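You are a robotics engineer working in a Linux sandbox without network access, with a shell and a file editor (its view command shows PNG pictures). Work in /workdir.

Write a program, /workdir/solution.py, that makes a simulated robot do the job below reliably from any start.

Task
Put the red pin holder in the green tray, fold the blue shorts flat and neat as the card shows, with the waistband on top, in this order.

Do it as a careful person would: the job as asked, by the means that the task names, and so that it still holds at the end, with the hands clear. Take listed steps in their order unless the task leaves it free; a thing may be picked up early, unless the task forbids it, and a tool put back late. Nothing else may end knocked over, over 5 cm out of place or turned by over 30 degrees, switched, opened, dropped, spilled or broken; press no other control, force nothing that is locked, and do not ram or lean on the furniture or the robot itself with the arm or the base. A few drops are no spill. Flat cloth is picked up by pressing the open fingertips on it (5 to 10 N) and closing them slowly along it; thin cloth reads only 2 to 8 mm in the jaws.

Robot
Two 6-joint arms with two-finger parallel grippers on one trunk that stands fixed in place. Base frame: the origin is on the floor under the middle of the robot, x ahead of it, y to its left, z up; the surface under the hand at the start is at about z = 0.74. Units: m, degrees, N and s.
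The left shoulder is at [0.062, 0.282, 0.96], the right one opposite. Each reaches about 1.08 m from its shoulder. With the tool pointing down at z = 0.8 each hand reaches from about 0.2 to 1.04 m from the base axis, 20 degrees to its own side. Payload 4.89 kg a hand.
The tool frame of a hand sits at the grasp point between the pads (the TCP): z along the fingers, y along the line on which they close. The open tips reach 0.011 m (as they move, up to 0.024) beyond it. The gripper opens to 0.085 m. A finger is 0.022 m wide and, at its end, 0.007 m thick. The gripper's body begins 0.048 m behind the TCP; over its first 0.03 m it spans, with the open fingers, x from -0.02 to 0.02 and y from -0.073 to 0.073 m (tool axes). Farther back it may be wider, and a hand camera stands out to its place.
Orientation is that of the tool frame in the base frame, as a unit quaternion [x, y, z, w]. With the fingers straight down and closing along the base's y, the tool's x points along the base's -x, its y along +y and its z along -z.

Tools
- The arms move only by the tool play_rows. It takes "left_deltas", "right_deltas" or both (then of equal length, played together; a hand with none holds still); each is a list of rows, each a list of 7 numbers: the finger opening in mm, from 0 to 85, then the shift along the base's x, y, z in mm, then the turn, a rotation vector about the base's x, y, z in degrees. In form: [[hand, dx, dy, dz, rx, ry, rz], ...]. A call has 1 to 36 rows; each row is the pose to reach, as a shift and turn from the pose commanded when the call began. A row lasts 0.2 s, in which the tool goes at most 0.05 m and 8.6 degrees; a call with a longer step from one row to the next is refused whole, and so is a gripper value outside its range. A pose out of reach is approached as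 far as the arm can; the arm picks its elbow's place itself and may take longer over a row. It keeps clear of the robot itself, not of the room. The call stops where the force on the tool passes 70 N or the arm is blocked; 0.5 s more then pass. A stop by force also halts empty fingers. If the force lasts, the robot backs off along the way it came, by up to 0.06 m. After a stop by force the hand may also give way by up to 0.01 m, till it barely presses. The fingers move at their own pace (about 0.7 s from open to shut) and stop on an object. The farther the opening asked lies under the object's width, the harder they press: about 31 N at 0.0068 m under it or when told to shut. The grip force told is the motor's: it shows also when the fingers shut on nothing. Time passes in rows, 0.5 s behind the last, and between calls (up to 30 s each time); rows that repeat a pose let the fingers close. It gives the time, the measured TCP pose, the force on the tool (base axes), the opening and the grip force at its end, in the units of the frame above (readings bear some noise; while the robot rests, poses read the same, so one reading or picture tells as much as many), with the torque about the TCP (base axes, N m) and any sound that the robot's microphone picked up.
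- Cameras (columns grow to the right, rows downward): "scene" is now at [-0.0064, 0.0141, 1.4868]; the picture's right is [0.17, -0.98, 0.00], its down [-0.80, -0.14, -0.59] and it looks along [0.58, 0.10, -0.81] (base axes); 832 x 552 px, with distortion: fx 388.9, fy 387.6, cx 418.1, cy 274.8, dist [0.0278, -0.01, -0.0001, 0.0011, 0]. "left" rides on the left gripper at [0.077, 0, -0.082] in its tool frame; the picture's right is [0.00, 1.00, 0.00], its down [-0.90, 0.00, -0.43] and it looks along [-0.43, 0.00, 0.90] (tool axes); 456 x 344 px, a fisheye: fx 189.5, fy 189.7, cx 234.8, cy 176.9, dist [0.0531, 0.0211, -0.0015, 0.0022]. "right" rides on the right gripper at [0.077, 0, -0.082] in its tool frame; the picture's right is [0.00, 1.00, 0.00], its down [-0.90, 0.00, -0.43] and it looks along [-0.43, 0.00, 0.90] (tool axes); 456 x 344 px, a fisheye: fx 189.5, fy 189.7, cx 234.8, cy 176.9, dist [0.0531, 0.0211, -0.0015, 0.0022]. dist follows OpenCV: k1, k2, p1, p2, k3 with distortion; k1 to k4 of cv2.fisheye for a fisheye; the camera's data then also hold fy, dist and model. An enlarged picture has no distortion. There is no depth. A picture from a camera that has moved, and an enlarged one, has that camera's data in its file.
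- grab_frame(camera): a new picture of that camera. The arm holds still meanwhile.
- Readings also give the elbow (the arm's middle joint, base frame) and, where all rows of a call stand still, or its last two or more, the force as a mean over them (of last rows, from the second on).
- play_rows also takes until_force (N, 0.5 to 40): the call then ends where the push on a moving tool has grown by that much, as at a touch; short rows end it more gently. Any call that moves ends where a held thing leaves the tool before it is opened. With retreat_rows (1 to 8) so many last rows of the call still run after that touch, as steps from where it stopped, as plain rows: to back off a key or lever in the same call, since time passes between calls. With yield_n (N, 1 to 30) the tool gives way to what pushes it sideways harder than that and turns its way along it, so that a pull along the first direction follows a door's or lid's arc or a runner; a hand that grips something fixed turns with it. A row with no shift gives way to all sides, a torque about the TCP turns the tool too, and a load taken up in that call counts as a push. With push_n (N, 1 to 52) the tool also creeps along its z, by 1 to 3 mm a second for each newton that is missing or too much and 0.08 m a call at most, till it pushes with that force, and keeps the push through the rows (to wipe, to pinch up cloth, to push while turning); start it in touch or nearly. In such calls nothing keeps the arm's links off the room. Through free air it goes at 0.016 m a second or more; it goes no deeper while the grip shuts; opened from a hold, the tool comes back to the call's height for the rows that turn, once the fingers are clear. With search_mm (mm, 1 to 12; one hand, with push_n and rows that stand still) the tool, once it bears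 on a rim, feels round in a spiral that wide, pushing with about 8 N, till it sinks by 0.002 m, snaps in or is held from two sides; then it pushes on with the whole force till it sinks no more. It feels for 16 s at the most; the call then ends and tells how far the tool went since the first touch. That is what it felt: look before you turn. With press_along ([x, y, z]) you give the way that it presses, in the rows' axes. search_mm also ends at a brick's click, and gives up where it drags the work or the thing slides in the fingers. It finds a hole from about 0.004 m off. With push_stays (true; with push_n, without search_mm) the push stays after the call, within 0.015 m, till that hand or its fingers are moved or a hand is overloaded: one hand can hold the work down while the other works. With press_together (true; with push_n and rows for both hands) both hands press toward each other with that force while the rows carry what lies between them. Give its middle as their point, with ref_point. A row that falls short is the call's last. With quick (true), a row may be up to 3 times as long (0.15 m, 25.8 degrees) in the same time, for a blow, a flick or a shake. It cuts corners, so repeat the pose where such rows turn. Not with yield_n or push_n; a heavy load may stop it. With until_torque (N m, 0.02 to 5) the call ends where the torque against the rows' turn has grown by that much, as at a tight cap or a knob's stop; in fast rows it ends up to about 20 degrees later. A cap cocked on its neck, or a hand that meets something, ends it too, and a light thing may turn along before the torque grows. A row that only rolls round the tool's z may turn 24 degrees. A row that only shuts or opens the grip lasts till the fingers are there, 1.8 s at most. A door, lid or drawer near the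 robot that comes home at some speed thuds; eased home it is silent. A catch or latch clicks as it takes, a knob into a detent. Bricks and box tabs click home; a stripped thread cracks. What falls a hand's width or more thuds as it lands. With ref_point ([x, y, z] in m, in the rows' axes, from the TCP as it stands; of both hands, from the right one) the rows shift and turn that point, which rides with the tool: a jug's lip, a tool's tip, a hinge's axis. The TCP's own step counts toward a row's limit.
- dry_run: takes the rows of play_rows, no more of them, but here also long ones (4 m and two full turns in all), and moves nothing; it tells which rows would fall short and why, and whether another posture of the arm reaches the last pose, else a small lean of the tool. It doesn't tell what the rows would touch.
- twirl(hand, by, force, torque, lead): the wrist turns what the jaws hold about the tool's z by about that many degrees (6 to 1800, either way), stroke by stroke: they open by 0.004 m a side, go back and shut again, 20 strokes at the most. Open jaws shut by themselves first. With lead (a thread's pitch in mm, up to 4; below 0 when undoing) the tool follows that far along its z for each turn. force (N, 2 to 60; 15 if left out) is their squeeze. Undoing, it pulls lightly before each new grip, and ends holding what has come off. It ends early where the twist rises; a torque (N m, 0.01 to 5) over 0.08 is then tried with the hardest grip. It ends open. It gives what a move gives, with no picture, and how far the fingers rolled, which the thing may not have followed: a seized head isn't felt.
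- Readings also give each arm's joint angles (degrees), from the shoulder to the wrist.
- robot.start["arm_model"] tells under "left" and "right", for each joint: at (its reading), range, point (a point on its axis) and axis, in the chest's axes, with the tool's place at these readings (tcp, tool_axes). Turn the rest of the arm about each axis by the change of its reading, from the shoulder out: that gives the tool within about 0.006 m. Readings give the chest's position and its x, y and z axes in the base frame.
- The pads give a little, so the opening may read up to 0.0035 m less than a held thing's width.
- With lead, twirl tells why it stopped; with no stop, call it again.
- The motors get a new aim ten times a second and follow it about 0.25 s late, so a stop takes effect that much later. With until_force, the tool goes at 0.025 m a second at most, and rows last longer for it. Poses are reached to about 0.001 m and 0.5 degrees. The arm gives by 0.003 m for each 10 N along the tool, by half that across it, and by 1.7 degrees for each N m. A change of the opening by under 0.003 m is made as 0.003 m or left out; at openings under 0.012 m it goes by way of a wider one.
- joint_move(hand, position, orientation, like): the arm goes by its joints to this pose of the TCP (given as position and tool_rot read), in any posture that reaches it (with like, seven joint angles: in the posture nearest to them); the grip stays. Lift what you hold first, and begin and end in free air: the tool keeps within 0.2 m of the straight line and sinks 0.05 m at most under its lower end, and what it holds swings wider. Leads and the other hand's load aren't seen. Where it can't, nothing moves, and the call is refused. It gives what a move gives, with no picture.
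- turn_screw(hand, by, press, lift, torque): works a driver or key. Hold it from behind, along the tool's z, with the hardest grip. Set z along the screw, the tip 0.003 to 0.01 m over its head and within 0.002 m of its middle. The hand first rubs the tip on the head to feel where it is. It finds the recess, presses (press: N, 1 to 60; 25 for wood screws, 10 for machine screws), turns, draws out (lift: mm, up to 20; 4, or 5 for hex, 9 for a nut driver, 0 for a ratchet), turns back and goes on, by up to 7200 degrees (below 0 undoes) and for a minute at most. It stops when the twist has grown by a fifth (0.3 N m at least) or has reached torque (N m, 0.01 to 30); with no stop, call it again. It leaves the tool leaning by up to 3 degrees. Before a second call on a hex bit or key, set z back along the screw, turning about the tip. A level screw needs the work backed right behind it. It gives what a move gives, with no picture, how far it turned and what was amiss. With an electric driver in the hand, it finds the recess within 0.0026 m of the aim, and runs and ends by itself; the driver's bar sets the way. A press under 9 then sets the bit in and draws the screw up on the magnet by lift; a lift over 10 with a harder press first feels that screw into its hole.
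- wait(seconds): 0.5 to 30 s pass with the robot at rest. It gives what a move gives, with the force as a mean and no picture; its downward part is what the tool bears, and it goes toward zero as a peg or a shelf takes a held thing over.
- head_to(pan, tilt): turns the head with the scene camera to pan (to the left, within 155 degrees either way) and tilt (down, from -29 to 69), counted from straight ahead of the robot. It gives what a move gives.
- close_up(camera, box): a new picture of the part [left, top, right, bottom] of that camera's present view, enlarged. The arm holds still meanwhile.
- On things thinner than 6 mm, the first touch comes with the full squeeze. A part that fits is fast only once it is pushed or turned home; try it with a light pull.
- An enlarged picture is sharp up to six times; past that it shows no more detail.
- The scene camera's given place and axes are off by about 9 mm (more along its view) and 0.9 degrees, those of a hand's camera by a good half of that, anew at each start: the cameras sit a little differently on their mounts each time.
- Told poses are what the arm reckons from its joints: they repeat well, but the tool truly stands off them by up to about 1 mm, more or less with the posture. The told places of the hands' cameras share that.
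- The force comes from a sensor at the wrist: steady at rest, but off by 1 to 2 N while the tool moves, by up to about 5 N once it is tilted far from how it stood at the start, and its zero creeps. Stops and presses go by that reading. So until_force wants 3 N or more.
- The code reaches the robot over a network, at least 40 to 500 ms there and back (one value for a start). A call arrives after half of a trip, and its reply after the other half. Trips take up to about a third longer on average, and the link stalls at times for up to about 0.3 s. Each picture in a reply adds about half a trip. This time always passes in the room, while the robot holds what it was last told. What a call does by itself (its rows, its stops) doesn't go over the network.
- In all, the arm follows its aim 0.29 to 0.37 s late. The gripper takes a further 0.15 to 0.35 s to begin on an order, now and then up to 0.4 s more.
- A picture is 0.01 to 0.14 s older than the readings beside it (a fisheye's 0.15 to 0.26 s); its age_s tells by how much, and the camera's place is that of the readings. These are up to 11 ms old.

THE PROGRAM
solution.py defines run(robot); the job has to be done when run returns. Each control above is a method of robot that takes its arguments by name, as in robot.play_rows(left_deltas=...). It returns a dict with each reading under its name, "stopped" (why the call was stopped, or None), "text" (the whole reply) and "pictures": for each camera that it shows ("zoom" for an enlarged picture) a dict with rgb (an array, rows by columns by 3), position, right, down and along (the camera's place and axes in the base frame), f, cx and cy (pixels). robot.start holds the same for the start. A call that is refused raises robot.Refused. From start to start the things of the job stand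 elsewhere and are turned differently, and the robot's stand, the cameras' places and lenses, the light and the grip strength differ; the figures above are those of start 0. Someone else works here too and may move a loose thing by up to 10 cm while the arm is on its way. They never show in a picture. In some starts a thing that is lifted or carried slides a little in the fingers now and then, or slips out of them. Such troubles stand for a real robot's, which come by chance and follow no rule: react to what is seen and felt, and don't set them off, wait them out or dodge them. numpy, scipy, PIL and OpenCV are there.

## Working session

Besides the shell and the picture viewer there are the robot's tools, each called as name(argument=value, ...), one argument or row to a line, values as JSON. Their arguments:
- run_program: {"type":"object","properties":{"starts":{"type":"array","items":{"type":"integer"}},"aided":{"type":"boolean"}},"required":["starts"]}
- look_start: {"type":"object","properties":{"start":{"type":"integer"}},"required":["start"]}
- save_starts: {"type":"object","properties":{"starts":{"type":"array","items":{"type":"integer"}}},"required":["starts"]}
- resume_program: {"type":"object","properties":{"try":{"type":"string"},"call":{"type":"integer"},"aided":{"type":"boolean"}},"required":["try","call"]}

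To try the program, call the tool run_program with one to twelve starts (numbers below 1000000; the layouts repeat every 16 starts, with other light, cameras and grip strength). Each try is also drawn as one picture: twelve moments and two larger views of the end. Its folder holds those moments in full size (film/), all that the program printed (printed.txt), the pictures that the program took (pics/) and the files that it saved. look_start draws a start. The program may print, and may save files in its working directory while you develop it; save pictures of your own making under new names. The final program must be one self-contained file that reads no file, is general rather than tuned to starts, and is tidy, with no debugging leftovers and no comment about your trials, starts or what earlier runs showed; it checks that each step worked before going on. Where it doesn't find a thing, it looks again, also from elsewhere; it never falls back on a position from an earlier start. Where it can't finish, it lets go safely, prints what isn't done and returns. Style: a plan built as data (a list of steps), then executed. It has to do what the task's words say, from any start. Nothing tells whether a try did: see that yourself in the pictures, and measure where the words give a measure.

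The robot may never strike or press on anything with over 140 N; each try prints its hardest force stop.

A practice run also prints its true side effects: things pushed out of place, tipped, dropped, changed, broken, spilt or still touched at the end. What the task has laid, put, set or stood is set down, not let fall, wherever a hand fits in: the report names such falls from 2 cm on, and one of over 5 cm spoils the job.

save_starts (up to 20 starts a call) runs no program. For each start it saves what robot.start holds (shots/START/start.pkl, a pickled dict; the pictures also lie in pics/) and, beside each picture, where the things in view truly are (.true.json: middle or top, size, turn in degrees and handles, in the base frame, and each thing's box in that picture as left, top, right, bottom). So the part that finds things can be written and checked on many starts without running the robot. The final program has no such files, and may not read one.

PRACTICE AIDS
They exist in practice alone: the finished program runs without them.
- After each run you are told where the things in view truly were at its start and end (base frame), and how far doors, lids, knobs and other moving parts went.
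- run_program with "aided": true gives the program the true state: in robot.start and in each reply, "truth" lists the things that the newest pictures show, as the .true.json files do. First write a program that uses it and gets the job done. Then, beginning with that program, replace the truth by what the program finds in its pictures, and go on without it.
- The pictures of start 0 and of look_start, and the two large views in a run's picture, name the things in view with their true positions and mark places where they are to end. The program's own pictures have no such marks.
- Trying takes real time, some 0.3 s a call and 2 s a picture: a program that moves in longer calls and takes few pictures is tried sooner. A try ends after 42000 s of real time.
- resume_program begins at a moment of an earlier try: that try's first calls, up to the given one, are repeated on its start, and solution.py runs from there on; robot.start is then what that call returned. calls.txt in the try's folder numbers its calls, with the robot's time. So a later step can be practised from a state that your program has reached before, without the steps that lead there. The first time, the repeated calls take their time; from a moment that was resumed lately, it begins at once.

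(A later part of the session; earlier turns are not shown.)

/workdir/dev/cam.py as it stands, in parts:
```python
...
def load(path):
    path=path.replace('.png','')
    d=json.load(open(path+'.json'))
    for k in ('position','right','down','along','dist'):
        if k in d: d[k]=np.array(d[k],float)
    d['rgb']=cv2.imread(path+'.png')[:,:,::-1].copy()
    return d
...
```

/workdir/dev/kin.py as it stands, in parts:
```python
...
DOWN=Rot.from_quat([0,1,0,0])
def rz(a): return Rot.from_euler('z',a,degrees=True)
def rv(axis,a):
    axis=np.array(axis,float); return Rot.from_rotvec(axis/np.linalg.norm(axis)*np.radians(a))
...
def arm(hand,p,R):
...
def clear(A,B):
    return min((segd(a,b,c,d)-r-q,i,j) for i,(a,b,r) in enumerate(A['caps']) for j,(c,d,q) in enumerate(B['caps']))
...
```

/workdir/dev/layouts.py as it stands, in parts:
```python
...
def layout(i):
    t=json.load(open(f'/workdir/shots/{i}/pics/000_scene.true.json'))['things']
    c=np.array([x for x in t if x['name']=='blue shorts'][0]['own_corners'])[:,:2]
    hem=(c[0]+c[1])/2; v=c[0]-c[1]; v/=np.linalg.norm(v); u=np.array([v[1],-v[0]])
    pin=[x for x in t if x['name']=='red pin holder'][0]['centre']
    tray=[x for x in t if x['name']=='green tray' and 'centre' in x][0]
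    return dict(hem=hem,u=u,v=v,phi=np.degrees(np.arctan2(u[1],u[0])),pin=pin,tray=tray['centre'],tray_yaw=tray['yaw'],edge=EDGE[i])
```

```bash
cd /workdir; cat dev/reach1.py; echo -----; cat dev/layouts.py; echo -----; cat dev/mont.py; echo ----; cat dev/t_see2.py; ls runs runs/006_start0 runs/006_start0/pics; cat runs/006_start0/printed.txt; cat runs/004_start0/printed.txt
```

```text
from kin import *; from layouts import *
import itertools
def best(hem,phi,tN=30,tF=0,leans=(0,15,30)):
    u=np.array([np.cos(np.radians(phi)),np.sin(np.radians(phi)),0]); v=np.cross(Z,u); o=np.array([*hem,0.77])
    out=[]
    for F,N in (('left','right'),('right','left')):
        for d in (1,-1):
            res=[]
            for lF,lN in itertools.product(leans,(-15,0,15)):
                m=1; c=1
                for s in (0,.5,1):
                    k=1-2*s; lift=1-abs(k)
                    pF=o+0.347*u+d*k*0.128*v+Z*0.11*lift; pN=o+0.018*u+d*k*0.22*v+Z*0.19*lift
                    RF=rv(u,d*tF*s)*rv(v,-lF)*rz(phi)*DOWN; RN=rv(u,d*tN*s)*rv(v,-lN)*rz(phi)*DOWN
                    A,B=arm(F,pF,RF),arm(N,pN,RN)
                    m=min(m,A['spare'],B['spare']); c=min(c,clear(A,B)[0])
                res.append((min(m,c,0.03)-0.0001*(abs(lF)+abs(lN)),round(m,3),round(c,3),F[0],d,lF,lN))
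            out.append(max(res))
    return sorted(out,reverse=True)
if __name__=='__main__':
  for i in range(16):
    L=layout(i); print(i,L['hem'].round(2),round(L['phi']),*[tuple(float(x) if not isinstance(x,(str,int)) else x for x in o[1:]) for o in best(L['hem'],L['phi'])[:3]])
-----
import json,numpy as np
EDGE=[.335,.37,.36,.495,.41,.535,.335,.53,.325,.43,.52,.375,.425,.44,.49,.495]
def layout(i):
    t=json.load(open(f'/workdir/shots/{i}/pics/000_scene.true.json'))['things']
    c=np.array([x for x in t if x['name']=='blue shorts'][0]['own_corners'])[:,:2]
    hem=(c[0]+c[1])/2; v=c[0]-c[1]; v/=np.linalg.norm(v); u=np.array([v[1],-v[0]])
    pin=[x for x in t if x['name']=='red pin holder'][0]['centre']
    tray=[x for x in t if x['name']=='green tray' and 'centre' in x][0]
    return dict(hem=hem,u=u,v=v,phi=np.degrees(np.arctan2(u[1],u[0])),pin=pin,tray=tray['centre'],tray_yaw=tray['yaw'],edge=EDGE[i])
-----
import sys,glob,cv2,numpy as np
def mont(files,out,cols=3,w=520):
    ims=[]
    for f in files:
        im=cv2.imread(f) if isinstance(f,str) else f
        h=int(w*0.72); s=min(w/im.shape[1],h/im.shape[0])
        im=cv2.resize(im,None,fx=s,fy=s,interpolation=cv2.INTER_AREA)
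        c=np.zeros((h,w,3),np.uint8); c[:im.shape[0],:im.shape[1]]=im[:h,:w]
        if isinstance(f,str): cv2.putText(c,f.split('/')[-1][:-4],(4,16),0,.55,(0,255,255),2)
        ims.append(c)
    while len(ims)%cols: ims.append(np.zeros_like(ims[0]))
    cv2.imwrite(out,np.vstack([np.hstack(ims[i:i+cols]) for i in range(0,len(ims),cols)]))
if __name__=='__main__':
    d=sorted(glob.glob('/workdir/runs/%s*'%sys.argv[1]))[-1]
    fs=[f for f in sorted(glob.glob(d+'/pics/*.png')) if not f.split('/')[-1].startswith('000')]
    if len(sys.argv)>2: fs=eval('fs[%s]'%sys.argv[2])
    cols=int(sys.argv[3]) if len(sys.argv)>3 else 3
    print(d,len(fs)); mont(fs,'/workdir/v/a.png',cols,1440//cols)
----
import sys,time,glob,pickle; sys.path.insert(0,'/workdir/src')
from p1_see import *
from cam import load
Z6=np.zeros(6); ims=[]
for d in sorted(glob.glob('/workdir/runs/007*')):
    P=[(f.split('_')[-1][:-4],load(f)) for f in sorted(glob.glob(d+'/pics/*.png')) if 'zoom' not in f and '000_' not in f]
    V=[View(c,p,Z6) for c,p in P]; near=locate_cloth(V); E=mounting_errors(V,near)
    W=[View(c,p,E[c]) for c,p in P[:3]]
    rgb,seen=merged_top_view(W,WORK_AREA,0.74)
    im=np.clip(rgb*140,0,255).astype(np.uint8)[...,::-1].copy()
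    m=is_orange(rgb); im[:,300:420][m[:,300:420]]=(255,0,255)
    m=is_bare_table(rgb); im[:,100:230][m[:,100:230]]=(255,255,0)
    o,s=trace_cloth(W,near,0.744)
    for p,k in zip(o,s):
        a=np.round((p-WORK_AREA.low)/WORK_AREA.cell).astype(int); im[a[0],a[1]]=(0,255,0) if k else (0,0,255)
    ims.append(im[::-1,::-1][20:400,60:660])
    col=rgb[:,330:390].mean(1); e=find_table_edge(W,o); k=int((e-0.15)/0.0025)
    print(d[-7:],e,[ (round(0.15+0.0025*j,3),col[j].round(2).tolist()) for j in range(k-20,k+3,3)])
cv2.imwrite('../v/a.png',np.vstack([np.hstack(ims[:3]),np.hstack(ims[3:])]))
runs:
002_start0
003_start0
004_start0
005_start0
006_start0
007_start10
007_start14
007_start2
007_start3
007_start4
007_start5

runs/006_start0:
calls.txt
film
film.png
pics
printed.txt
solution.py

runs/006_start0/pics:
018_left.json
018_left.png
019_scene.json
019_scene.png
023_zoom.json
023_zoom.png
025_zoom.json
025_zoom.png
029_zoom.json
029_zoom.png
032_zoom.json
032_zoom.png
034_zoom.json
034_zoom.png
038_zoom.json
038_zoom.png
042_zoom.json
042_zoom.png
044_zoom.json
044_zoom.png
047_zoom.json
047_zoom.png
051_left.json
051_left.png
053_zoom.json
053_zoom.png
   T [[0.37, -0.158, 0.757], [0.367, -0.149, 0.742], [0.732, -0.061, 0.743], [0.725, -0.064, 0.769]] neck [0.734, 0.07, 0.758] top 0.769 open 0.52
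wiped t=27.3 real 44  | l [0.7118, 0.0603, 0.811] F[0.1, -0.5, -0.3] gap 0.0 gf 25 | r [0.4505, -0.3, 0.9499] F[-0.2, 0.3, -0.1] gap 24.2 gf 0
   T [[0.37, -0.163, 0.747], [0.367, -0.149, 0.742], [0.732, -0.061, 0.743], [0.727, -0.078, 0.76]] neck [0.734, 0.065, 0.76] top 0.763 open 0.53
pressed t=30.3 real 71  | l [0.7118, 0.0595, 0.829] F[0.0, 0.4, -0.5] gap 40.2 gf 0 | r [0.4504, -0.3, 0.9498] F[0.1, -0.1, -0.2] gap 24.2 gf 0
   T [[0.37, -0.163, 0.747], [0.367, -0.148, 0.742], [0.733, -0.06, 0.743], [0.729, -0.077, 0.761]] neck [0.733, 0.067, 0.754] top 0.761 open 0.53
above t=34.3 real 85  | l [0.3979, 0.0315, 0.7722] F[0.1, 0.7, 0.3] gap 40.2 gf 0 | r [0.3976, -0.1341, 0.7723] F[-0.1, 0.6, -0.2] gap 40.2 gf 0
shut t=37.7 real 163  | l [0.4157, 0.0307, 0.7681] F[-2.4, 0.3, 8.6] gap 9.4 gf 30 | r [0.4153, -0.1332, 0.7689] F[-3.1, 0.9, 7.7] gap 9.0 gf 31
   T [[0.397, -0.159, 0.749], [0.388, -0.146, 0.742], [0.731, -0.062, 0.743], [0.727, -0.078, 0.761]] neck [0.733, 0.065, 0.755] top 0.762 open 0.49
mid t=40.7 real 236  | l [0.5587, 0.0333, 0.9074] F[-0.6, -5.2, -0.6] gap 9.0 gf 29 | r [0.5577, -0.136, 0.9076] F[0.0, 6.4, -0.7] gap 8.6 gf 30
   T [[0.539, -0.16, 0.873], [0.534, -0.143, 0.859], [0.733, -0.061, 0.743], [0.729, -0.078, 0.761]] neck [0.732, 0.066, 0.756] top 0.897 open 0.28
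end t=43.7 real 305  | l [0.7011, 0.0336, 0.7812] F[-0.2, -4.4, 1.9] gap 9.0 gf 29 | r [0.7005, -0.1357, 0.7814] F[-0.9, 6.2, 0.1] gap 8.6 gf 31
   T [[0.674, -0.16, 0.755], [0.663, -0.143, 0.751], [0.733, -0.061, 0.743], [0.728, -0.079, 0.757]] neck [0.731, 0.066, 0.756] top 0.774 open 0.27
open t=47.8 real 378  | l [0.731, 0.0352, 0.839] F[0.1, -0.4, -0.4] gap 19.5 gf 0 | r [0.7308, -0.1374, 0.8404] F[-0.3, 0.9, -0.8] gap 20.3 gf 0
   T [[0.75, -0.153, 0.757], [0.663, -0.139, 0.761], [0.733, -0.061, 0.742], [0.729, -0.08, 0.752]] neck [0.732, 0.066, 0.754] top 0.778 open 0.3
away t=49.8 real 387  | l [0.6202, 0.1797, 0.8804] F[-0.1, 0.2, -0.3] gap 39.8 gf 0 | r [0.6193, -0.2601, 0.8802] F[-0.2, 0.7, -0.5] gap 40.6 gf 0
   T [[0.75, -0.153, 0.758], [0.663, -0.139, 0.761], [0.733, -0.061, 0.742], [0.729, -0.08, 0.752]] neck [0.732, 0.066, 0.754] top 0.778 open 0.3
[ 0.555 -0.16 ] [0.757 0.074]
[np.float64(0.574), np.float64(0.05399999999999999)] [np.float64(0.572), np.float64(-0.12300000000000001)]
above t=52.4 real 402  | l [0.5741, 0.0535, 0.7744] F[-1.0, 0.2, 1.4] gap 43.7 gf 0 | r [0.5723, -0.1224, 0.7738] F[0.1, 0.4, 0.3] gap 44.5 gf 0
shut t=56.2 real 511  | l [0.573, 0.0532, 0.7746] F[-1.7, -1.4, 8.2] gap 9.7 gf 30 | r [0.5744, -0.1218, 0.7725] F[3.0, 2.4, 8.8] gap 8.2 gf 30
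   T [[0.732, -0.16, 0.758], [0.644, -0.141, 0.762], [0.727, -0.062, 0.742], [0.724, -0.082, 0.752]] neck [0.727, 0.065, 0.755] top 0.779 open 0.29
up t=60.4 real 624  | l [0.4832, 0.0555, 0.9758] F[0.1, -7.7, -0.9] gap 8.2 gf 25 | r [0.4823, -0.1237, 0.9732] F[-0.1, 8.0, -0.9] gap 6.6 gf 26
   T [[0.492, -0.156, 0.788], [0.503, -0.136, 0.806], [0.444, -0.064, 0.782], [0.47, -0.084, 0.785]] neck [0.473, 0.06, 0.778] top 0.97 open 0.09
down t=65.0 real 752  | l [0.7225, 0.0549, 0.7874] F[-0.9, -7.9, -0.8] gap 7.4 gf 24 | r [0.7237, -0.1245, 0.7845] F[-1.0, 8.5, 0.6] gap 6.6 gf 25
   T [[0.558, -0.162, 0.742], [0.588, -0.138, 0.741], [0.542, -0.065, 0.757], [0.552, -0.087, 0.742]] neck [0.543, 0.057, 0.741] top 0.785 open 0.29
   >> ['left hand out of reach, approached as far as the arm can: row 5 (row 5: joint 3 at its end (1 is at the shoulder); short by 0.007 m and 0.0 degrees)']
open t=69.0 real 819  | l [0.7516, 0.0587, 0.7989] F[-0.2, -0.3, -1.3] gap 23.8 gf 0 | r [0.7548, -0.1273, 0.8036] F[-0.8, 1.7, -0.8] gap 23.8 gf 0
   T [[0.559, -0.162, 0.742], [0.588, -0.138, 0.741], [0.542, -0.065, 0.756], [0.552, -0.087, 0.742]] neck [0.543, 0.057, 0.741] top 0.777 open 0.31
away t=72.7 real 826  | l [0.5496, -0.0404, 1.0199] F[0.1, 0.3, 0.4] gap 85.0 gf 0 | r [0.6203, -0.2997, 0.8998] F[0.5, 0.3, -0.4] gap 43.7 gf 0
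   T [[0.559, -0.162, 0.742], [0.588, -0.138, 0.741], [0.542, -0.065, 0.756], [0.552, -0.087, 0.742]] neck [0.543, 0.057, 0.741] top 0.777 open 0.31
away t=75.6 real 835  | l [0.5501, 0.3005, 1.0198] F[0.0, 0.2, 0.0] gap 85.0 gf 0 | r [0.6203, -0.2994, 0.8999] F[-0.2, 0.2, -0.3] gap 43.7 gf 0
   T [[0.559, -0.162, 0.742], [0.588, -0.138, 0.741], [0.542, -0.065, 0.756], [0.552, -0.087, 0.742]] neck [0.543, 0.057, 0.741] top 0.777 open 0.31
[ 0.534 -0.166] [0.754 0.071]
above t=4.1 real 11  | l [0.7122, 0.2059, 0.777] F[-0.2, 0.6, 0.7] gap 32.4 gf 0 | r [0.3829, 0.2996, 0.7729] F[-0.2, 0.6, -0.4] gap 32.4 gf 0
shut t=8.2 real 65  | l [0.7123, 0.2058, 0.7673] F[-1.9, 1.1, 7.4] gap 8.2 gf 21 | r [0.3838, 0.2999, 0.7666] F[0.9, -1.3, 7.5] gap 4.3 gf 31
   T [[0.369, 0.313, 0.741], [0.369, -0.152, 0.747], [0.729, -0.056, 0.747], [0.729, 0.215, 0.741]] neck [0.729, 0.091, 0.742] top 0.754 open 0.99
mid t=11.8 real 128  | l [0.7122, 0.0798, 0.8798] F[-0.6, 1.1, -0.6] gap 7.4 gf 20 | r [0.3822, 0.0796, 0.9551] F[-0.4, 0.4, -1.7] gap 3.9 gf 31
   T [[0.365, 0.102, 0.928], [0.367, -0.148, 0.746], [0.731, -0.06, 0.746], [0.727, 0.088, 0.849]] neck [0.735, 0.085, 0.743] top 0.943 open 0.61
end t=15.3 real 187  | l [0.7118, -0.0458, 0.7782] F[-0.9, 0.4, 0.1] gap 7.4 gf 20 | r [0.3834, -0.1397, 0.7728] F[-1.8, 0.1, -0.6] gap 3.9 gf 31
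   T [[0.366, -0.109, 0.758], [0.367, -0.148, 0.746], [0.732, -0.061, 0.744], [0.726, -0.036, 0.749]] neck [0.735, 0.069, 0.756] top 0.765 open 0.5
open t=18.4 real 246  | l [0.7115, -0.0456, 0.8281] F[-0.1, 0.4, 0.1] gap 23.8 gf 0 | r [0.3829, -0.1749, 0.8076] F[-2.0, 0.3, -0.9] gap 24.2 gf 0
   T [[0.37, -0.158, 0.756], [0.367, -0.149, 0.742], [0.732, -0.061, 0.744], [0.725, -0.065, 0.77]] neck [0.734, 0.07, 0.758] top 0.77 open 0.52
away t=20.6 real 259  | l [0.6002, 0.1503, 1.0001] F[0.1, 0.2, -0.3] gap 23.8 gf 0 | r [0.4505, -0.2998, 0.9502] F[-0.2, 0.3, -0.4] gap 24.2 gf 0
   T [[0.37, -0.158, 0.757], [0.367, -0.149, 0.742], [0.732, -0.061, 0.744], [0.725, -0.065, 0.769]] neck [0.734, 0.07, 0.758] top 0.769 open 0.52
```

View /workdir/start0/pics/000_scene.png

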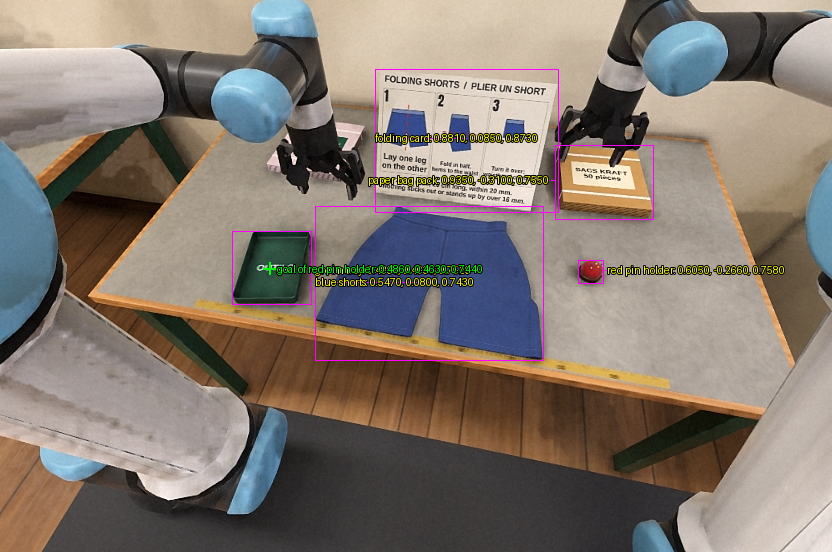

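```bash
cd /workdir; python3 dev/mont.py 006 "2:" 4; cat shots/3/pics/000_scene.true.json | head -c 2500; python3 - <<'E'
import sys; sys.path.insert(0,'dev')
from layouts import *
for i in range(16):
    L=layout(i); t=json.load(open(f'/workdir/shots/{i}/pics/000_scene.true.json'))['things']
    card=[x for x in t if 'card' in x['name']][0]
    print(i,'hem',L['hem'].round(2),round(L['phi']),'edge',L['edge'],'pin',np.round(L['pin'][:2],2),'tray',np.round(L['tray'][:2],2),round(L['tray_yaw']),'card',np.round(card['centre'][:2],2),card.get('yaw'))
E
```

```text
/workdir/runs/006_start0 11
{"time_s": 0.0, "things": [{"name": "red pin holder", "centre": [0.834, -0.552, 0.758], "size": [0.05, 0.05, 0.036], "yaw": -67.0, "tilt": 0, "foot_top_z": [0.74, 0.776], "box": [536, 219, 553, 235]}, {"name": "green tray", "top": [0.759, 0.307, 0.744], "size": [0.13, 0.19], "yaw": -115.0}, {"name": "blue shorts", "centre": [0.737, -0.089, 0.743], "corners": [[0.569, 0.16, 0.748], [0.543, -0.318, 0.748], [0.91, -0.245, 0.753], [0.924, 0.045, 0.758]], "top_z": 0.765, "own_corners": [[0.569, 0.16, 0.748], [0.543, -0.318, 0.748], [0.91, -0.245, 0.753], [0.924, 0.045, 0.758]], "lies_open": 1.0, "neck": [0.918, -0.099, 0.749], "box": [326, 220, 501, 313]}, {"name": "green tray", "centre": [0.759, 0.307, 0.752], "size": [0.14, 0.2, 0.025], "yaw": -115.0, "tilt": 0, "foot_top_z": [0.74, 0.765], "box": [238, 237, 316, 296]}]}0 hem [0.37 0.08] 0 edge 0.335 pin [ 0.6  -0.27] tray [0.49 0.46] -79 card [0.88 0.08] -89.0Traceback (most recent call last):
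  File "<stdin>", line 5, in <module>
IndexError: list index out of range
```

View /workdir/v/a.png

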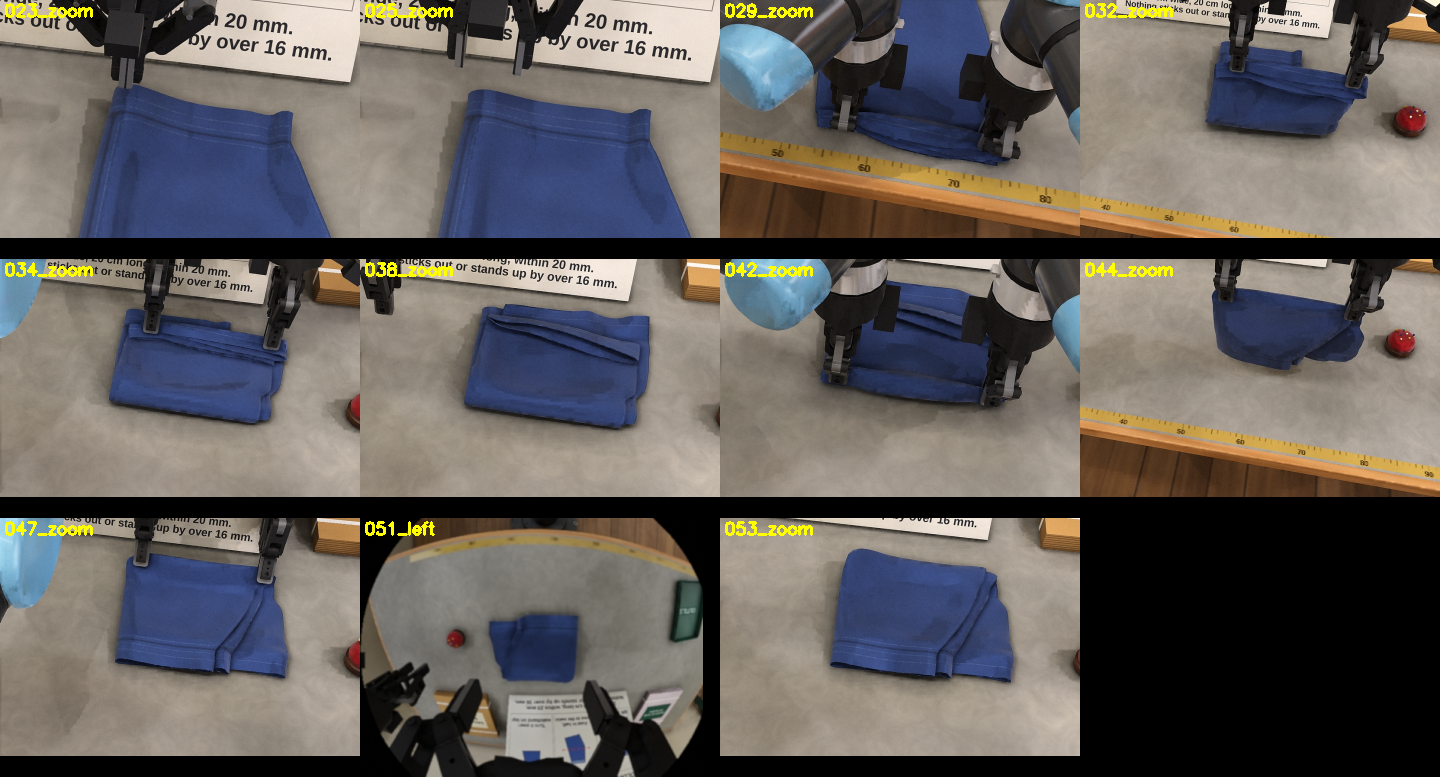

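```bash
cd /workdir; ls v runs/002_start0/pics runs/003_start0/pics; python3 - <<'E'
import sys; sys.path.insert(0,'dev')
from layouts import *
import glob
for i in range(16):
    L=layout(i); t=[x for f in glob.glob(f'/workdir/shots/{i}/pics/*.true.json') for x in json.load(open(f))['things']]
    oth={x['name']:(np.round(x['centre'][:2],2).tolist(),x['size'],x.get('yaw')) for x in t if 'centre' in x and x['name'] not in('blue shorts','green tray','red pin holder')}
    print(i,'hem',L['hem'].round(2),round(L['phi']),'edge',L['edge'],'pin',np.round(L['pin'][:2],2),'tray',np.round(L['tray'][:2],2),round(L['tray_yaw']),oth)
E
```

```text
runs/002_start0/pics:
000_left.json
000_left.png
000_right.json
000_right.png
000_scene.json
000_scene.png
001_zoom.json
001_zoom.png
002_zoom.json
002_zoom.png
003_zoom.json
003_zoom.png
006_left.json
006_left.png

runs/003_start0/pics:
000_left.json
000_left.png
000_right.json
000_right.png
000_scene.json
000_scene.png
007_zoom.json
007_zoom.png
009_zoom.json
009_zoom.png
012_zoom.json
012_zoom.png
014_zoom.json
014_zoom.png
018_zoom.json
018_zoom.png

v:
a.png
m0.png
m1.png
m2.png
m3.png
0 hem [0.37 0.08] 0 edge 0.335 pin [ 0.6  -0.27] tray [0.49 0.46] -79 {'folding card': ([0.88, 0.08], [0.42, 0.193, 0.265], -89.0), 'paper bag pack': ([0.94, -0.31], [0.22, 0.24, 0.03], -88.0)}
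1 hem [ 0.4  -0.06] -3 edge 0.37 pin [ 0.81 -0.38] tray [0.69 0.3 ] -57 {}
2 hem [0.5  0.05] 1 edge 0.36 pin [ 0.71 -0.3 ] tray [0.67 0.48] -55 {}
3 hem [ 0.56 -0.08] -3 edge 0.495 pin [ 0.83 -0.55] tray [0.76 0.31] -115 {}
4 hem [0.52 0.04] -13 edge 0.41 pin [ 0.74 -0.26] tray [0.76 0.37] -115 {}
5 hem [ 0.59 -0.17] 4 edge 0.535 pin [ 0.88 -0.49] tray [0.83 0.26] -107 {}
6 hem [ 0.37 -0.06] 6 edge 0.335 pin [ 0.71 -0.42] tray [0.63 0.33] -98 {'folding card': ([0.92, -0.09], [0.42, 0.193, 0.265], -81.0)}
7 hem [ 0.55 -0.02] -2 edge 0.53 pin [ 0.91 -0.33] tray [0.77 0.42] -61 {}
8 hem [ 0.41 -0.08] -4 edge 0.325 pin [ 0.69 -0.43] tray [0.52 0.31] -98 {'folding card': ([0.89, -0.14], [0.42, 0.193, 0.265], -99.0)}
9 hem [ 0.53 -0.05] -3 edge 0.43 pin [ 0.81 -0.38] tray [0.62 0.3 ] -104 {}
10 hem [ 0.64 -0.01] 0 edge 0.52 pin [ 0.93 -0.28] tray [0.82 0.36] -81 {}
11 hem [0.46 0.01] 6 edge 0.375 pin [ 0.74 -0.31] tray [0.66 0.4 ] -53 {'paper bag pack': ([0.98, -0.41], [0.22, 0.24, 0.03], -88.0), 'folding card': ([0.97, 0.05], [0.42, 0.193, 0.265], -88.0)}
12 hem [ 0.52 -0.03] -8 edge 0.425 pin [ 0.83 -0.3 ] tray [0.64 0.37] -72 {}
13 hem [0.52 0.02] 4 edge 0.44 pin [ 0.58 -0.31] tray [0.62 0.43] -70 {}
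14 hem [0.57 0.07] 1 edge 0.49 pin [ 0.82 -0.18] tray [0.82 0.41] -90 {}
15 hem [0.53 0.13] 2 edge 0.495 pin [ 0.88 -0.36] tray [0.7  0.49] -76 {}
```

View /workdir/runs/002_start0/pics/001_zoom.png

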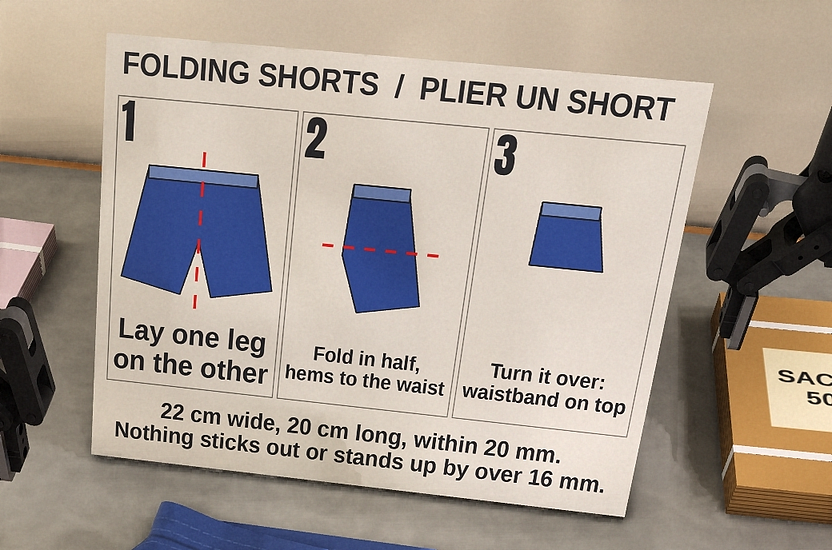

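```bash
cd /workdir/dev; cat > reach2.py <<'E'
from kin import *; from layouts import *
import itertools
from scipy.spatial.distance import cdist
T=np.linspace(0,1,8)[:,None]
def spheres(A):
    return np.concatenate([a+(b-a)*T for a,b,r in A['caps']]),np.repeat([r for a,b,r in A['caps']],8)
def clr(A,B):
    (p,r),(q,s)=spheres(A),spheres(B); return (cdist(p,q)-r[:,None]-s).min()
def options(hem,phi,tN=30,tF=0):
    u=np.array([np.cos(np.radians(phi)),np.sin(np.radians(phi)),0]); v=np.cross(Z,u); o=np.array([*hem,0.77])
    out=[]
    for F,N in (('left','right'),('right','left')):
        for d in (1,-1):
            Fs={};Ns={}
            for l0,l1 in itertools.product((0,10,20,30),repeat=2):
                A=[arm(F,o+0.347*u+d*(1-2*s)*0.126*v+Z*0.11*(1-abs(1-2*s)),rv(u,d*tF*s)*rv(v,-(l0+(l1-l0)*s))*rz(phi)*DOWN) for s in (0,.5,1)]
                if min(a['spare'] for a in A)>0.012: Fs[l0,l1]=A
            for l0,l1 in itertools.product((-15,0,15),repeat=2):
                A=[arm(N,o+0.018*u+d*(1-2*s)*0.22*v+Z*0.19*(1-abs(1-2*s)),rv(u,d*tN*s)*rv(v,-(l0+(l1-l0)*s))*rz(phi)*DOWN) for s in (0,.5,1)]
                if min(a['spare'] for a in A)>0.012: Ns[l0,l1]=A
            for cost,f,n in sorted((2*abs(f[0])+abs(f[1])+2*abs(n[0])+abs(n[1]),f,n) for f in Fs for n in Ns)[:40]:
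                c=min(clr(a,b) for a,b in zip(Fs[f],Ns[n]))
                if c>0.025: out.append((cost,F[0],d,f,n,round(float(c),3))); break
    return sorted(out)
if __name__=='__main__':
  for i in range(16):
    L=layout(i); print(i,L['hem'].round(2),round(L['phi']),'now',options(L['hem'],L['phi'])[:2])
    print('     straight slide',options([L['edge']+0.03,L['hem'][1]],0)[:2])
  for x in (0.36,0.45,0.5,0.53,0.565):
    for y in (0,0.05,0.1,0.15,0.2): print(x,y,options([x,y],0)[:2],'| tF20',options([x,y],0,30,20)[:1])
E
time python3 reach2.py
```

```text
0 [0.37 0.08] 0 now [(0, 'l', 1, (0, 0), (0, 0), 0.058), (0, 'r', -1, (0, 0), (0, 0), 0.088)]
     straight slide [(0, 'l', 1, (0, 0), (0, 0), 0.058), (0, 'r', -1, (0, 0), (0, 0), 0.088)]
1 [ 0.4  -0.06] -3 now [(0, 'r', -1, (0, 0), (0, 0), 0.061), (10, 'l', 1, (0, 10), (0, 0), 0.068)]
     straight slide [(0, 'r', -1, (0, 0), (0, 0), 0.053), (10, 'l', 1, (0, 10), (0, 0), 0.08)]
2 [0.5  0.05] 1 now [(30, 'r', -1, (0, 30), (0, 0), 0.038), (40, 'l', 1, (0, 10), (15, 0), 0.044)]
     straight slide [(0, 'l', 1, (0, 0), (0, 0), 0.059), (0, 'r', -1, (0, 0), (0, 0), 0.081)]
3 [ 0.56 -0.08] -3 now [(70, 'r', -1, (10, 20), (15, 0), 0.031)]
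     straight slide [(40, 'r', -1, (0, 10), (15, 0), 0.025)]
4 [0.52 0.04] -13 now [(30, 'r', -1, (0, 30), (0, 0), 0.066), (60, 'r', 1, (30, 0), (0, 0), 0.038)]
     straight slide [(0, 'l', -1, (0, 0), (0, 0), 0.027), (0, 'l', 1, (0, 0), (0, 0), 0.043)]
5 [ 0.59 -0.17] 4 now []
     straight slide []
6 [ 0.37 -0.06] 6 now [(0, 'l', -1, (0, 0), (0, 0), 0.043), (0, 'l', 1, (0, 0), (0, 0), 0.089)]
     straight slide [(0, 'l', -1, (0, 0), (0, 0), 0.028), (0, 'l', 1, (0, 0), (0, 0), 0.088)]
7 [ 0.55 -0.02] -2 now [(80, 'r', -1, (10, 30), (15, 0), 0.033), (85, 'r', 1, (30, 10), (0, 15), 0.029)]
     straight slide [(80, 'r', -1, (10, 30), (15, 0), 0.026)]
8 [ 0.41 -0.08] -4 now [(0, 'r', -1, (0, 0), (0, 0), 0.06), (20, 'l', 1, (0, 20), (0, 0), 0.063)]
     straight slide [(0, 'l', -1, (0, 0), (0, 0), 0.03), (0, 'l', 1, (0, 0), (0, 0), 0.089)]
9 [ 0.53 -0.05] -3 now [(55, 'r', 1, (20, 0), (0, 15), 0.026), (70, 'r', -1, (10, 20), (15, 0), 0.051)]
     straight slide [(0, 'r', -1, (0, 0), (0, 0), 0.034), (20, 'l', 1, (0, 20), (0, 0), 0.055)]
10 [ 0.64 -0.01] 0 now []
     straight slide [(80, 'r', -1, (10, 30), (15, 0), 0.029)]
11 [0.46 0.01] 6 now [(0, 'l', -1, (0, 0), (0, 0), 0.043), (0, 'l', 1, (0, 0), (0, 0), 0.069)]
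     straight slide [(0, 'l', -1, (0, 0), (0, 0), 0.025), (0, 'l', 1, (0, 0), (0, 0), 0.063)]
12 [ 0.52 -0.03] -8 now [(10, 'r', -1, (0, 10), (0, 0), 0.053), (20, 'r', 1, (10, 0), (0, 0), 0.039)]
     straight slide [(0, 'r', -1, (0, 0), (0, 0), 0.039), (0, 'r', 1, (0, 0), (0, 0), 0.03)]
13 [0.52 0.02] 4 now [(20, 'l', 1, (0, 20), (0, 0), 0.035), (65, 'l', -1, (20, 10), (0, 15), 0.044)]
     straight slide [(10, 'l', 1, (0, 10), (0, 0), 0.036), (10, 'r', -1, (0, 10), (0, 0), 0.044)]
14 [0.57 0.07] 1 now []
     straight slide [(40, 'l', 1, (0, 10), (15, 0), 0.027)]
15 [0.53 0.13] 2 now [(40, 'l', 1, (0, 10), (15, 0), 0.033)]
     straight slide [(30, 'l', 1, (0, 0), (15, 0), 0.025)]
0.36 0 [(0, 'l', 1, (0, 0), (0, 0), 0.081), (0, 'r', -1, (0, 0), (0, 0), 0.081)] | tF20 [(0, 'l', -1, (0, 0), (0, 0), 0.027)]
0.36 0.05 [(0, 'l', 1, (0, 0), (0, 0), 0.066), (0, 'r', -1, (0, 0), (0, 0), 0.089)] | tF20 [(0, 'l', 1, (0, 0), (0, 0), 0.066)]
0.36 0.1 [(0, 'l', 1, (0, 0), (0, 0), 0.052), (10, 'r', -1, (0, 10), (0, 0), 0.089)] | tF20 [(0, 'l', 1, (0, 0), (0, 0), 0.052)]
0.36 0.15 [(0, 'l', 1, (0, 0), (0, 0), 0.039), (20, 'r', -1, (0, 20), (0, 0), 0.083)] | tF20 [(0, 'l', 1, (0, 0), (0, 0), 0.039)]
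0.36 0.2 [(0, 'l', 1, (0, 0), (0, 0), 0.028)] | tF20 [(0, 'l', 1, (0, 0), (0, 0), 0.028)]
0.45 0 [(10, 'l', 1, (0, 10), (0, 0), 0.048), (10, 'r', -1, (0, 10), (0, 0), 0.048)] | tF20 [(20, 'l', -1, (10, 0), (0, 0), 0.035)]
0.45 0.05 [(0, 'l', 1, (0, 0), (0, 0), 0.037), (20, 'r', -1, (0, 20), (0, 0), 0.059)] | tF20 [(10, 'l', 1, (0, 10), (0, 0), 0.037)]
0.45 0.1 [(0, 'l', 1, (0, 0), (0, 0), 0.028), (30, 'r', -1, (0, 30), (0, 0), 0.057)] | tF20 [(0, 'l', 1, (0, 0), (0, 0), 0.028)]
0.45 0.15 [(30, 'l', 1, (0, 0), (15, 0), 0.061)] | tF20 [(30, 'l', 1, (0, 0), (15, 0), 0.047)]
0.45 0.2 [(30, 'l', 1, (0, 0), (15, 0), 0.04)] | tF20 [(30, 'l', 1, (0, 0), (15, 0), 0.027)]
0.5 0 [(20, 'l', 1, (0, 20), (0, 0), 0.029), (20, 'r', -1, (0, 20), (0, 0), 0.029)] | tF20 [(30, 'l', 1, (0, 30), (0, 0), 0.029)]
0.5 0.05 [(30, 'r', -1, (0, 30), (0, 0), 0.041), (40, 'l', 1, (0, 10), (15, 0), 0.037)] | tF20 [(35, 'l', -1, (10, 0), (0, 15), 0.03)]
0.5 0.1 [(30, 'l', 1, (0, 0), (15, 0), 0.045)] | tF20 [(40, 'l', 1, (0, 10), (15, 0), 0.045)]
0.5 0.15 [(30, 'l', 1, (0, 0), (15, 0), 0.039)] | tF20 [(40, 'l', 1, (0, 10), (15, 0), 0.039)]
0.5 0.2 [] | tF20 []
0.53 0 [(80, 'l', 1, (10, 30), (15, 0), 0.038), (80, 'r', -1, (10, 30), (15, 0), 0.038)] | tF20 [(85, 'l', -1, (30, 10), (0, 15), 0.032)]
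0.53 0.05 [(70, 'l', 1, (10, 20), (15, 0), 0.035)] | tF20 [(80, 'l', 1, (10, 30), (15, 0), 0.035)]
0.53 0.1 [(40, 'l', 1, (0, 10), (15, 0), 0.026)] | tF20 [(50, 'l', 1, (0, 20), (15, 0), 0.026)]
0.53 0.15 [] | tF20 []
0.53 0.2 [] | tF20 []
0.565 0 [] | tF20 []
0.565 0.05 [] | tF20 []
0.565 0.1 [] | tF20 []
0.565 0.15 [] | tF20 []
0.565 0.2 [] | tF20 []
real	0m5.000s
user	0m4.996s
sys	0m0.095s
```

```bash
cd /workdir/dev; cat kin.py | sed '/^if __name__/,$d' > /tmp/k.py; cat /tmp/k.py > ../solution.py; cat >> ../solution.py <<'E'
import re,os
from scipy.spatial.distance import cdist
def run(robot):
    rng=np.random.default_rng(int(re.search(r'(\d+)\D*$',os.getcwd()).group(1)) if re.search(r'(\d+)\D*$',os.getcwd()) else 0)
    print(os.getcwd(),os.listdir('.'))
    S={'left':1,'right':-1}
    p0={h:np.array(robot.start[h+'_position']) for h in S}; R0={h:Rot.from_quat(robot.start[h+'_tool_rot']) for h in S}
    for k in range(24):
        x=rng.uniform(0.5,0.58); y=rng.uniform(0,0.15); lF=rng.choice([0,10,20]); lN=rng.choice([0,15,30]); s=rng.choice([0,0,0.5,1]); 
        kk=1-2*s
        pF=np.array([x+0.347,y+0.126*kk,0.77+0.11*(1-abs(kk))]); RF=rv([0,1,0],-lF)*DOWN
        if arm('left',pF,RF)['spare']<0.01: continue
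        RN=rv([1,0,0],30*s)*rv([0,1,0],-lN)*DOWN
        a=np.array([x-0.08,y+0.22*kk-0.2,0.77+0.19*(1-abs(kk))]); b=np.array([x+0.12,y+0.22*kk+0.07,a[2]])
        Ns=[a+(b-a)*t for t in np.linspace(0,1,30)]
        row=lambda h,p,R:[40.,*map(float,(p-p0[h])*1000),*map(float,(R*R0[h].inv()).as_rotvec(degrees=True))]
        L=[row('left',p0['left'],DOWN)]+[row('left',pF,RF)]*30; Rr=[row('right',a*[1,0,1]+[0,-0.2,0],RN)]+[row('right',p,RN) for p in Ns]
        try: t=robot.dry_run(left_deltas=L,right_deltas=Rr)['text']
        except robot.Refused as e: t='REFUSED '+str(e)
        m=re.search(r'rows? (\d+)',t); i=int(m.group(1))-2 if m and 'short' in t else None
        A=arm('left',pF,RF)
        if i is not None and i>=0:
            B=arm('right',Ns[i],RN); print(k,s,lF,lN,'row',i,'spare %.3f'%B['spare'],'clear %.3f %d %d'%clear(A,B),t[:230].replace('\n',' '))
        else: print(k,s,lF,lN,'minclear %.3f'%min(clear(A,arm('right',p,RN))[0] for p in Ns),t[:200].replace('\n',' '))
E
```

```text
(no output)
```

run_program(
  starts=[5],
)

```text
start 5: the program ran to its end; ended at 2 s after 18 calls; force stops 0; side effects: none; picture: runs/008_start5/film.png
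truly, at the start (base frame, m): red pin holder middle [0.879, -0.487, 0.758], turned -41.0 degrees; green tray top [0.83, 0.261, 0.744], turned -107.0 degrees; blue shorts middle [0.77, -0.152, 0.743], its own corners (two of the hem, then the upper outer ends) [[0.572, 0.074, 0.748], [0.607, -0.405, 0.748], [0.963, -0.286, 0.748], [0.941, 0.005, 0.752]], the middle of its top edge [0.953, -0.139, 0.742], 100% lying open; green tray middle [0.83, 0.261, 0.752], turned -107.0 degrees
truly, at the end (base frame, m): red pin holder middle [0.879, -0.487, 0.758], turned -41.0 degrees; green tray top [0.83, 0.261, 0.744], turned -107.0 degrees; blue shorts middle [0.77, -0.152, 0.743], its own corners (two of the hem, then the upper outer ends) [[0.572, 0.074, 0.748], [0.607, -0.405, 0.748], [0.963, -0.286, 0.748], [0.941, 0.005, 0.752]], the middle of its top edge [0.953, -0.139, 0.742], 100% lying open; green tray middle [0.83, 0.261, 0.752], turned -107.0 degrees
0: the arm would meet the other arm; short by 0.005 m and 0.0 degrees; no clear posture reaches the last pose from here; it does with the tool turned by [10.0, -11.0, 3.0] degrees abou
2 0.0 0 30 minclear 0.031 every row is in reach
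3 1.0 10 0 minclear 0.079 every row is in reach
5 0.5 10 30 minclear 0.026 every row is in reach
6 0.0 0 0 row 21 spare -0.007 clear -0.023 2 5 right hand would fall short: row 23, 24, 25, 26, 27, 28, 29, 30, 31 (row 23: the arm is stretched; short by 0.012 m and 0.0 degrees; no clear posture reaches the last pose from here)
9 0.0 0 30 minclear 0.009 every row is in reach
10 0.0 0 0 row 21 spare -0.000 clear -0.021 2 5 right hand would fall short: row 23, 24, 25, 26, 27, 28, 29, 30, 31 (row 23: the arm would meet the other arm; short by 0.012 m and 0.0 degrees; no clear posture reaches the last pose from here)
12 0.5 0 30 minclear 0.049 every row is in reach
13 0.0 10 30 minclear 0.007 every row is in reach
14 0.0 20 30 row 27 spare 0.055 clear -0.013 2 5 right hand would fall short: row 29, 30, 31 (row 29: the arm would meet the other arm; short by 0.003 m and 0.0 degrees; another posture of the arm reaches the last pose)
16 0.0 0 30 minclear -0.000 every row is in reach
17 0.0 20 30 row 29 spare -0.003 clear -0.014 2 5 right hand would fall short: row 31 (row 31: the arm would meet the other arm; short by 0.01 m and 0.0 degrees; another posture of the arm reaches the last pose)
19 0.0 10 0 row 20 spare 0.010 clear -0.020 2 5 right hand would fall short: row 22, 23, 24, 25, 26, 27, 28, 29, 30, 31 (row 22: the arm would meet the other arm; short by 0.013 m and 0.0 degrees; no clear posture reaches the last pose from here)
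20 0.0 20 15 row 21 spare 0.033 clear -0.012 2 5 right hand would fall short: row 23, 24, 25, 26, 27, 28, 29, 30, 31 (row 23: the arm would meet the other arm; short by 0.005 m and 0.0 degrees; no clear posture reaches the last pose from here)
21 1.0 20 30 minclear 0.080 every row is in reach
22 0.0 0 0 row 20 spare -0.007 clear -0.020 2 5 right hand would fall short: row 22, 23, 24, 25, 26, 27, 28, 29, 30, 31 (row 22: the arm would meet the other arm; short by 0.014 m and 0.0 degrees; no clear posture reaches the last pose from here)
23 0.5 20 15 row 24 spare 0.201 clear -0.004 4 5 right hand would fall short: row 26, 27, 28, 29, 30, 31 (row 26: the arm would meet the other arm; short by 0.004 m and 0.0 degrees; no clear posture reaches the last pose from here; it does with the tool turned by [0.0, 14.0, 4.0
```

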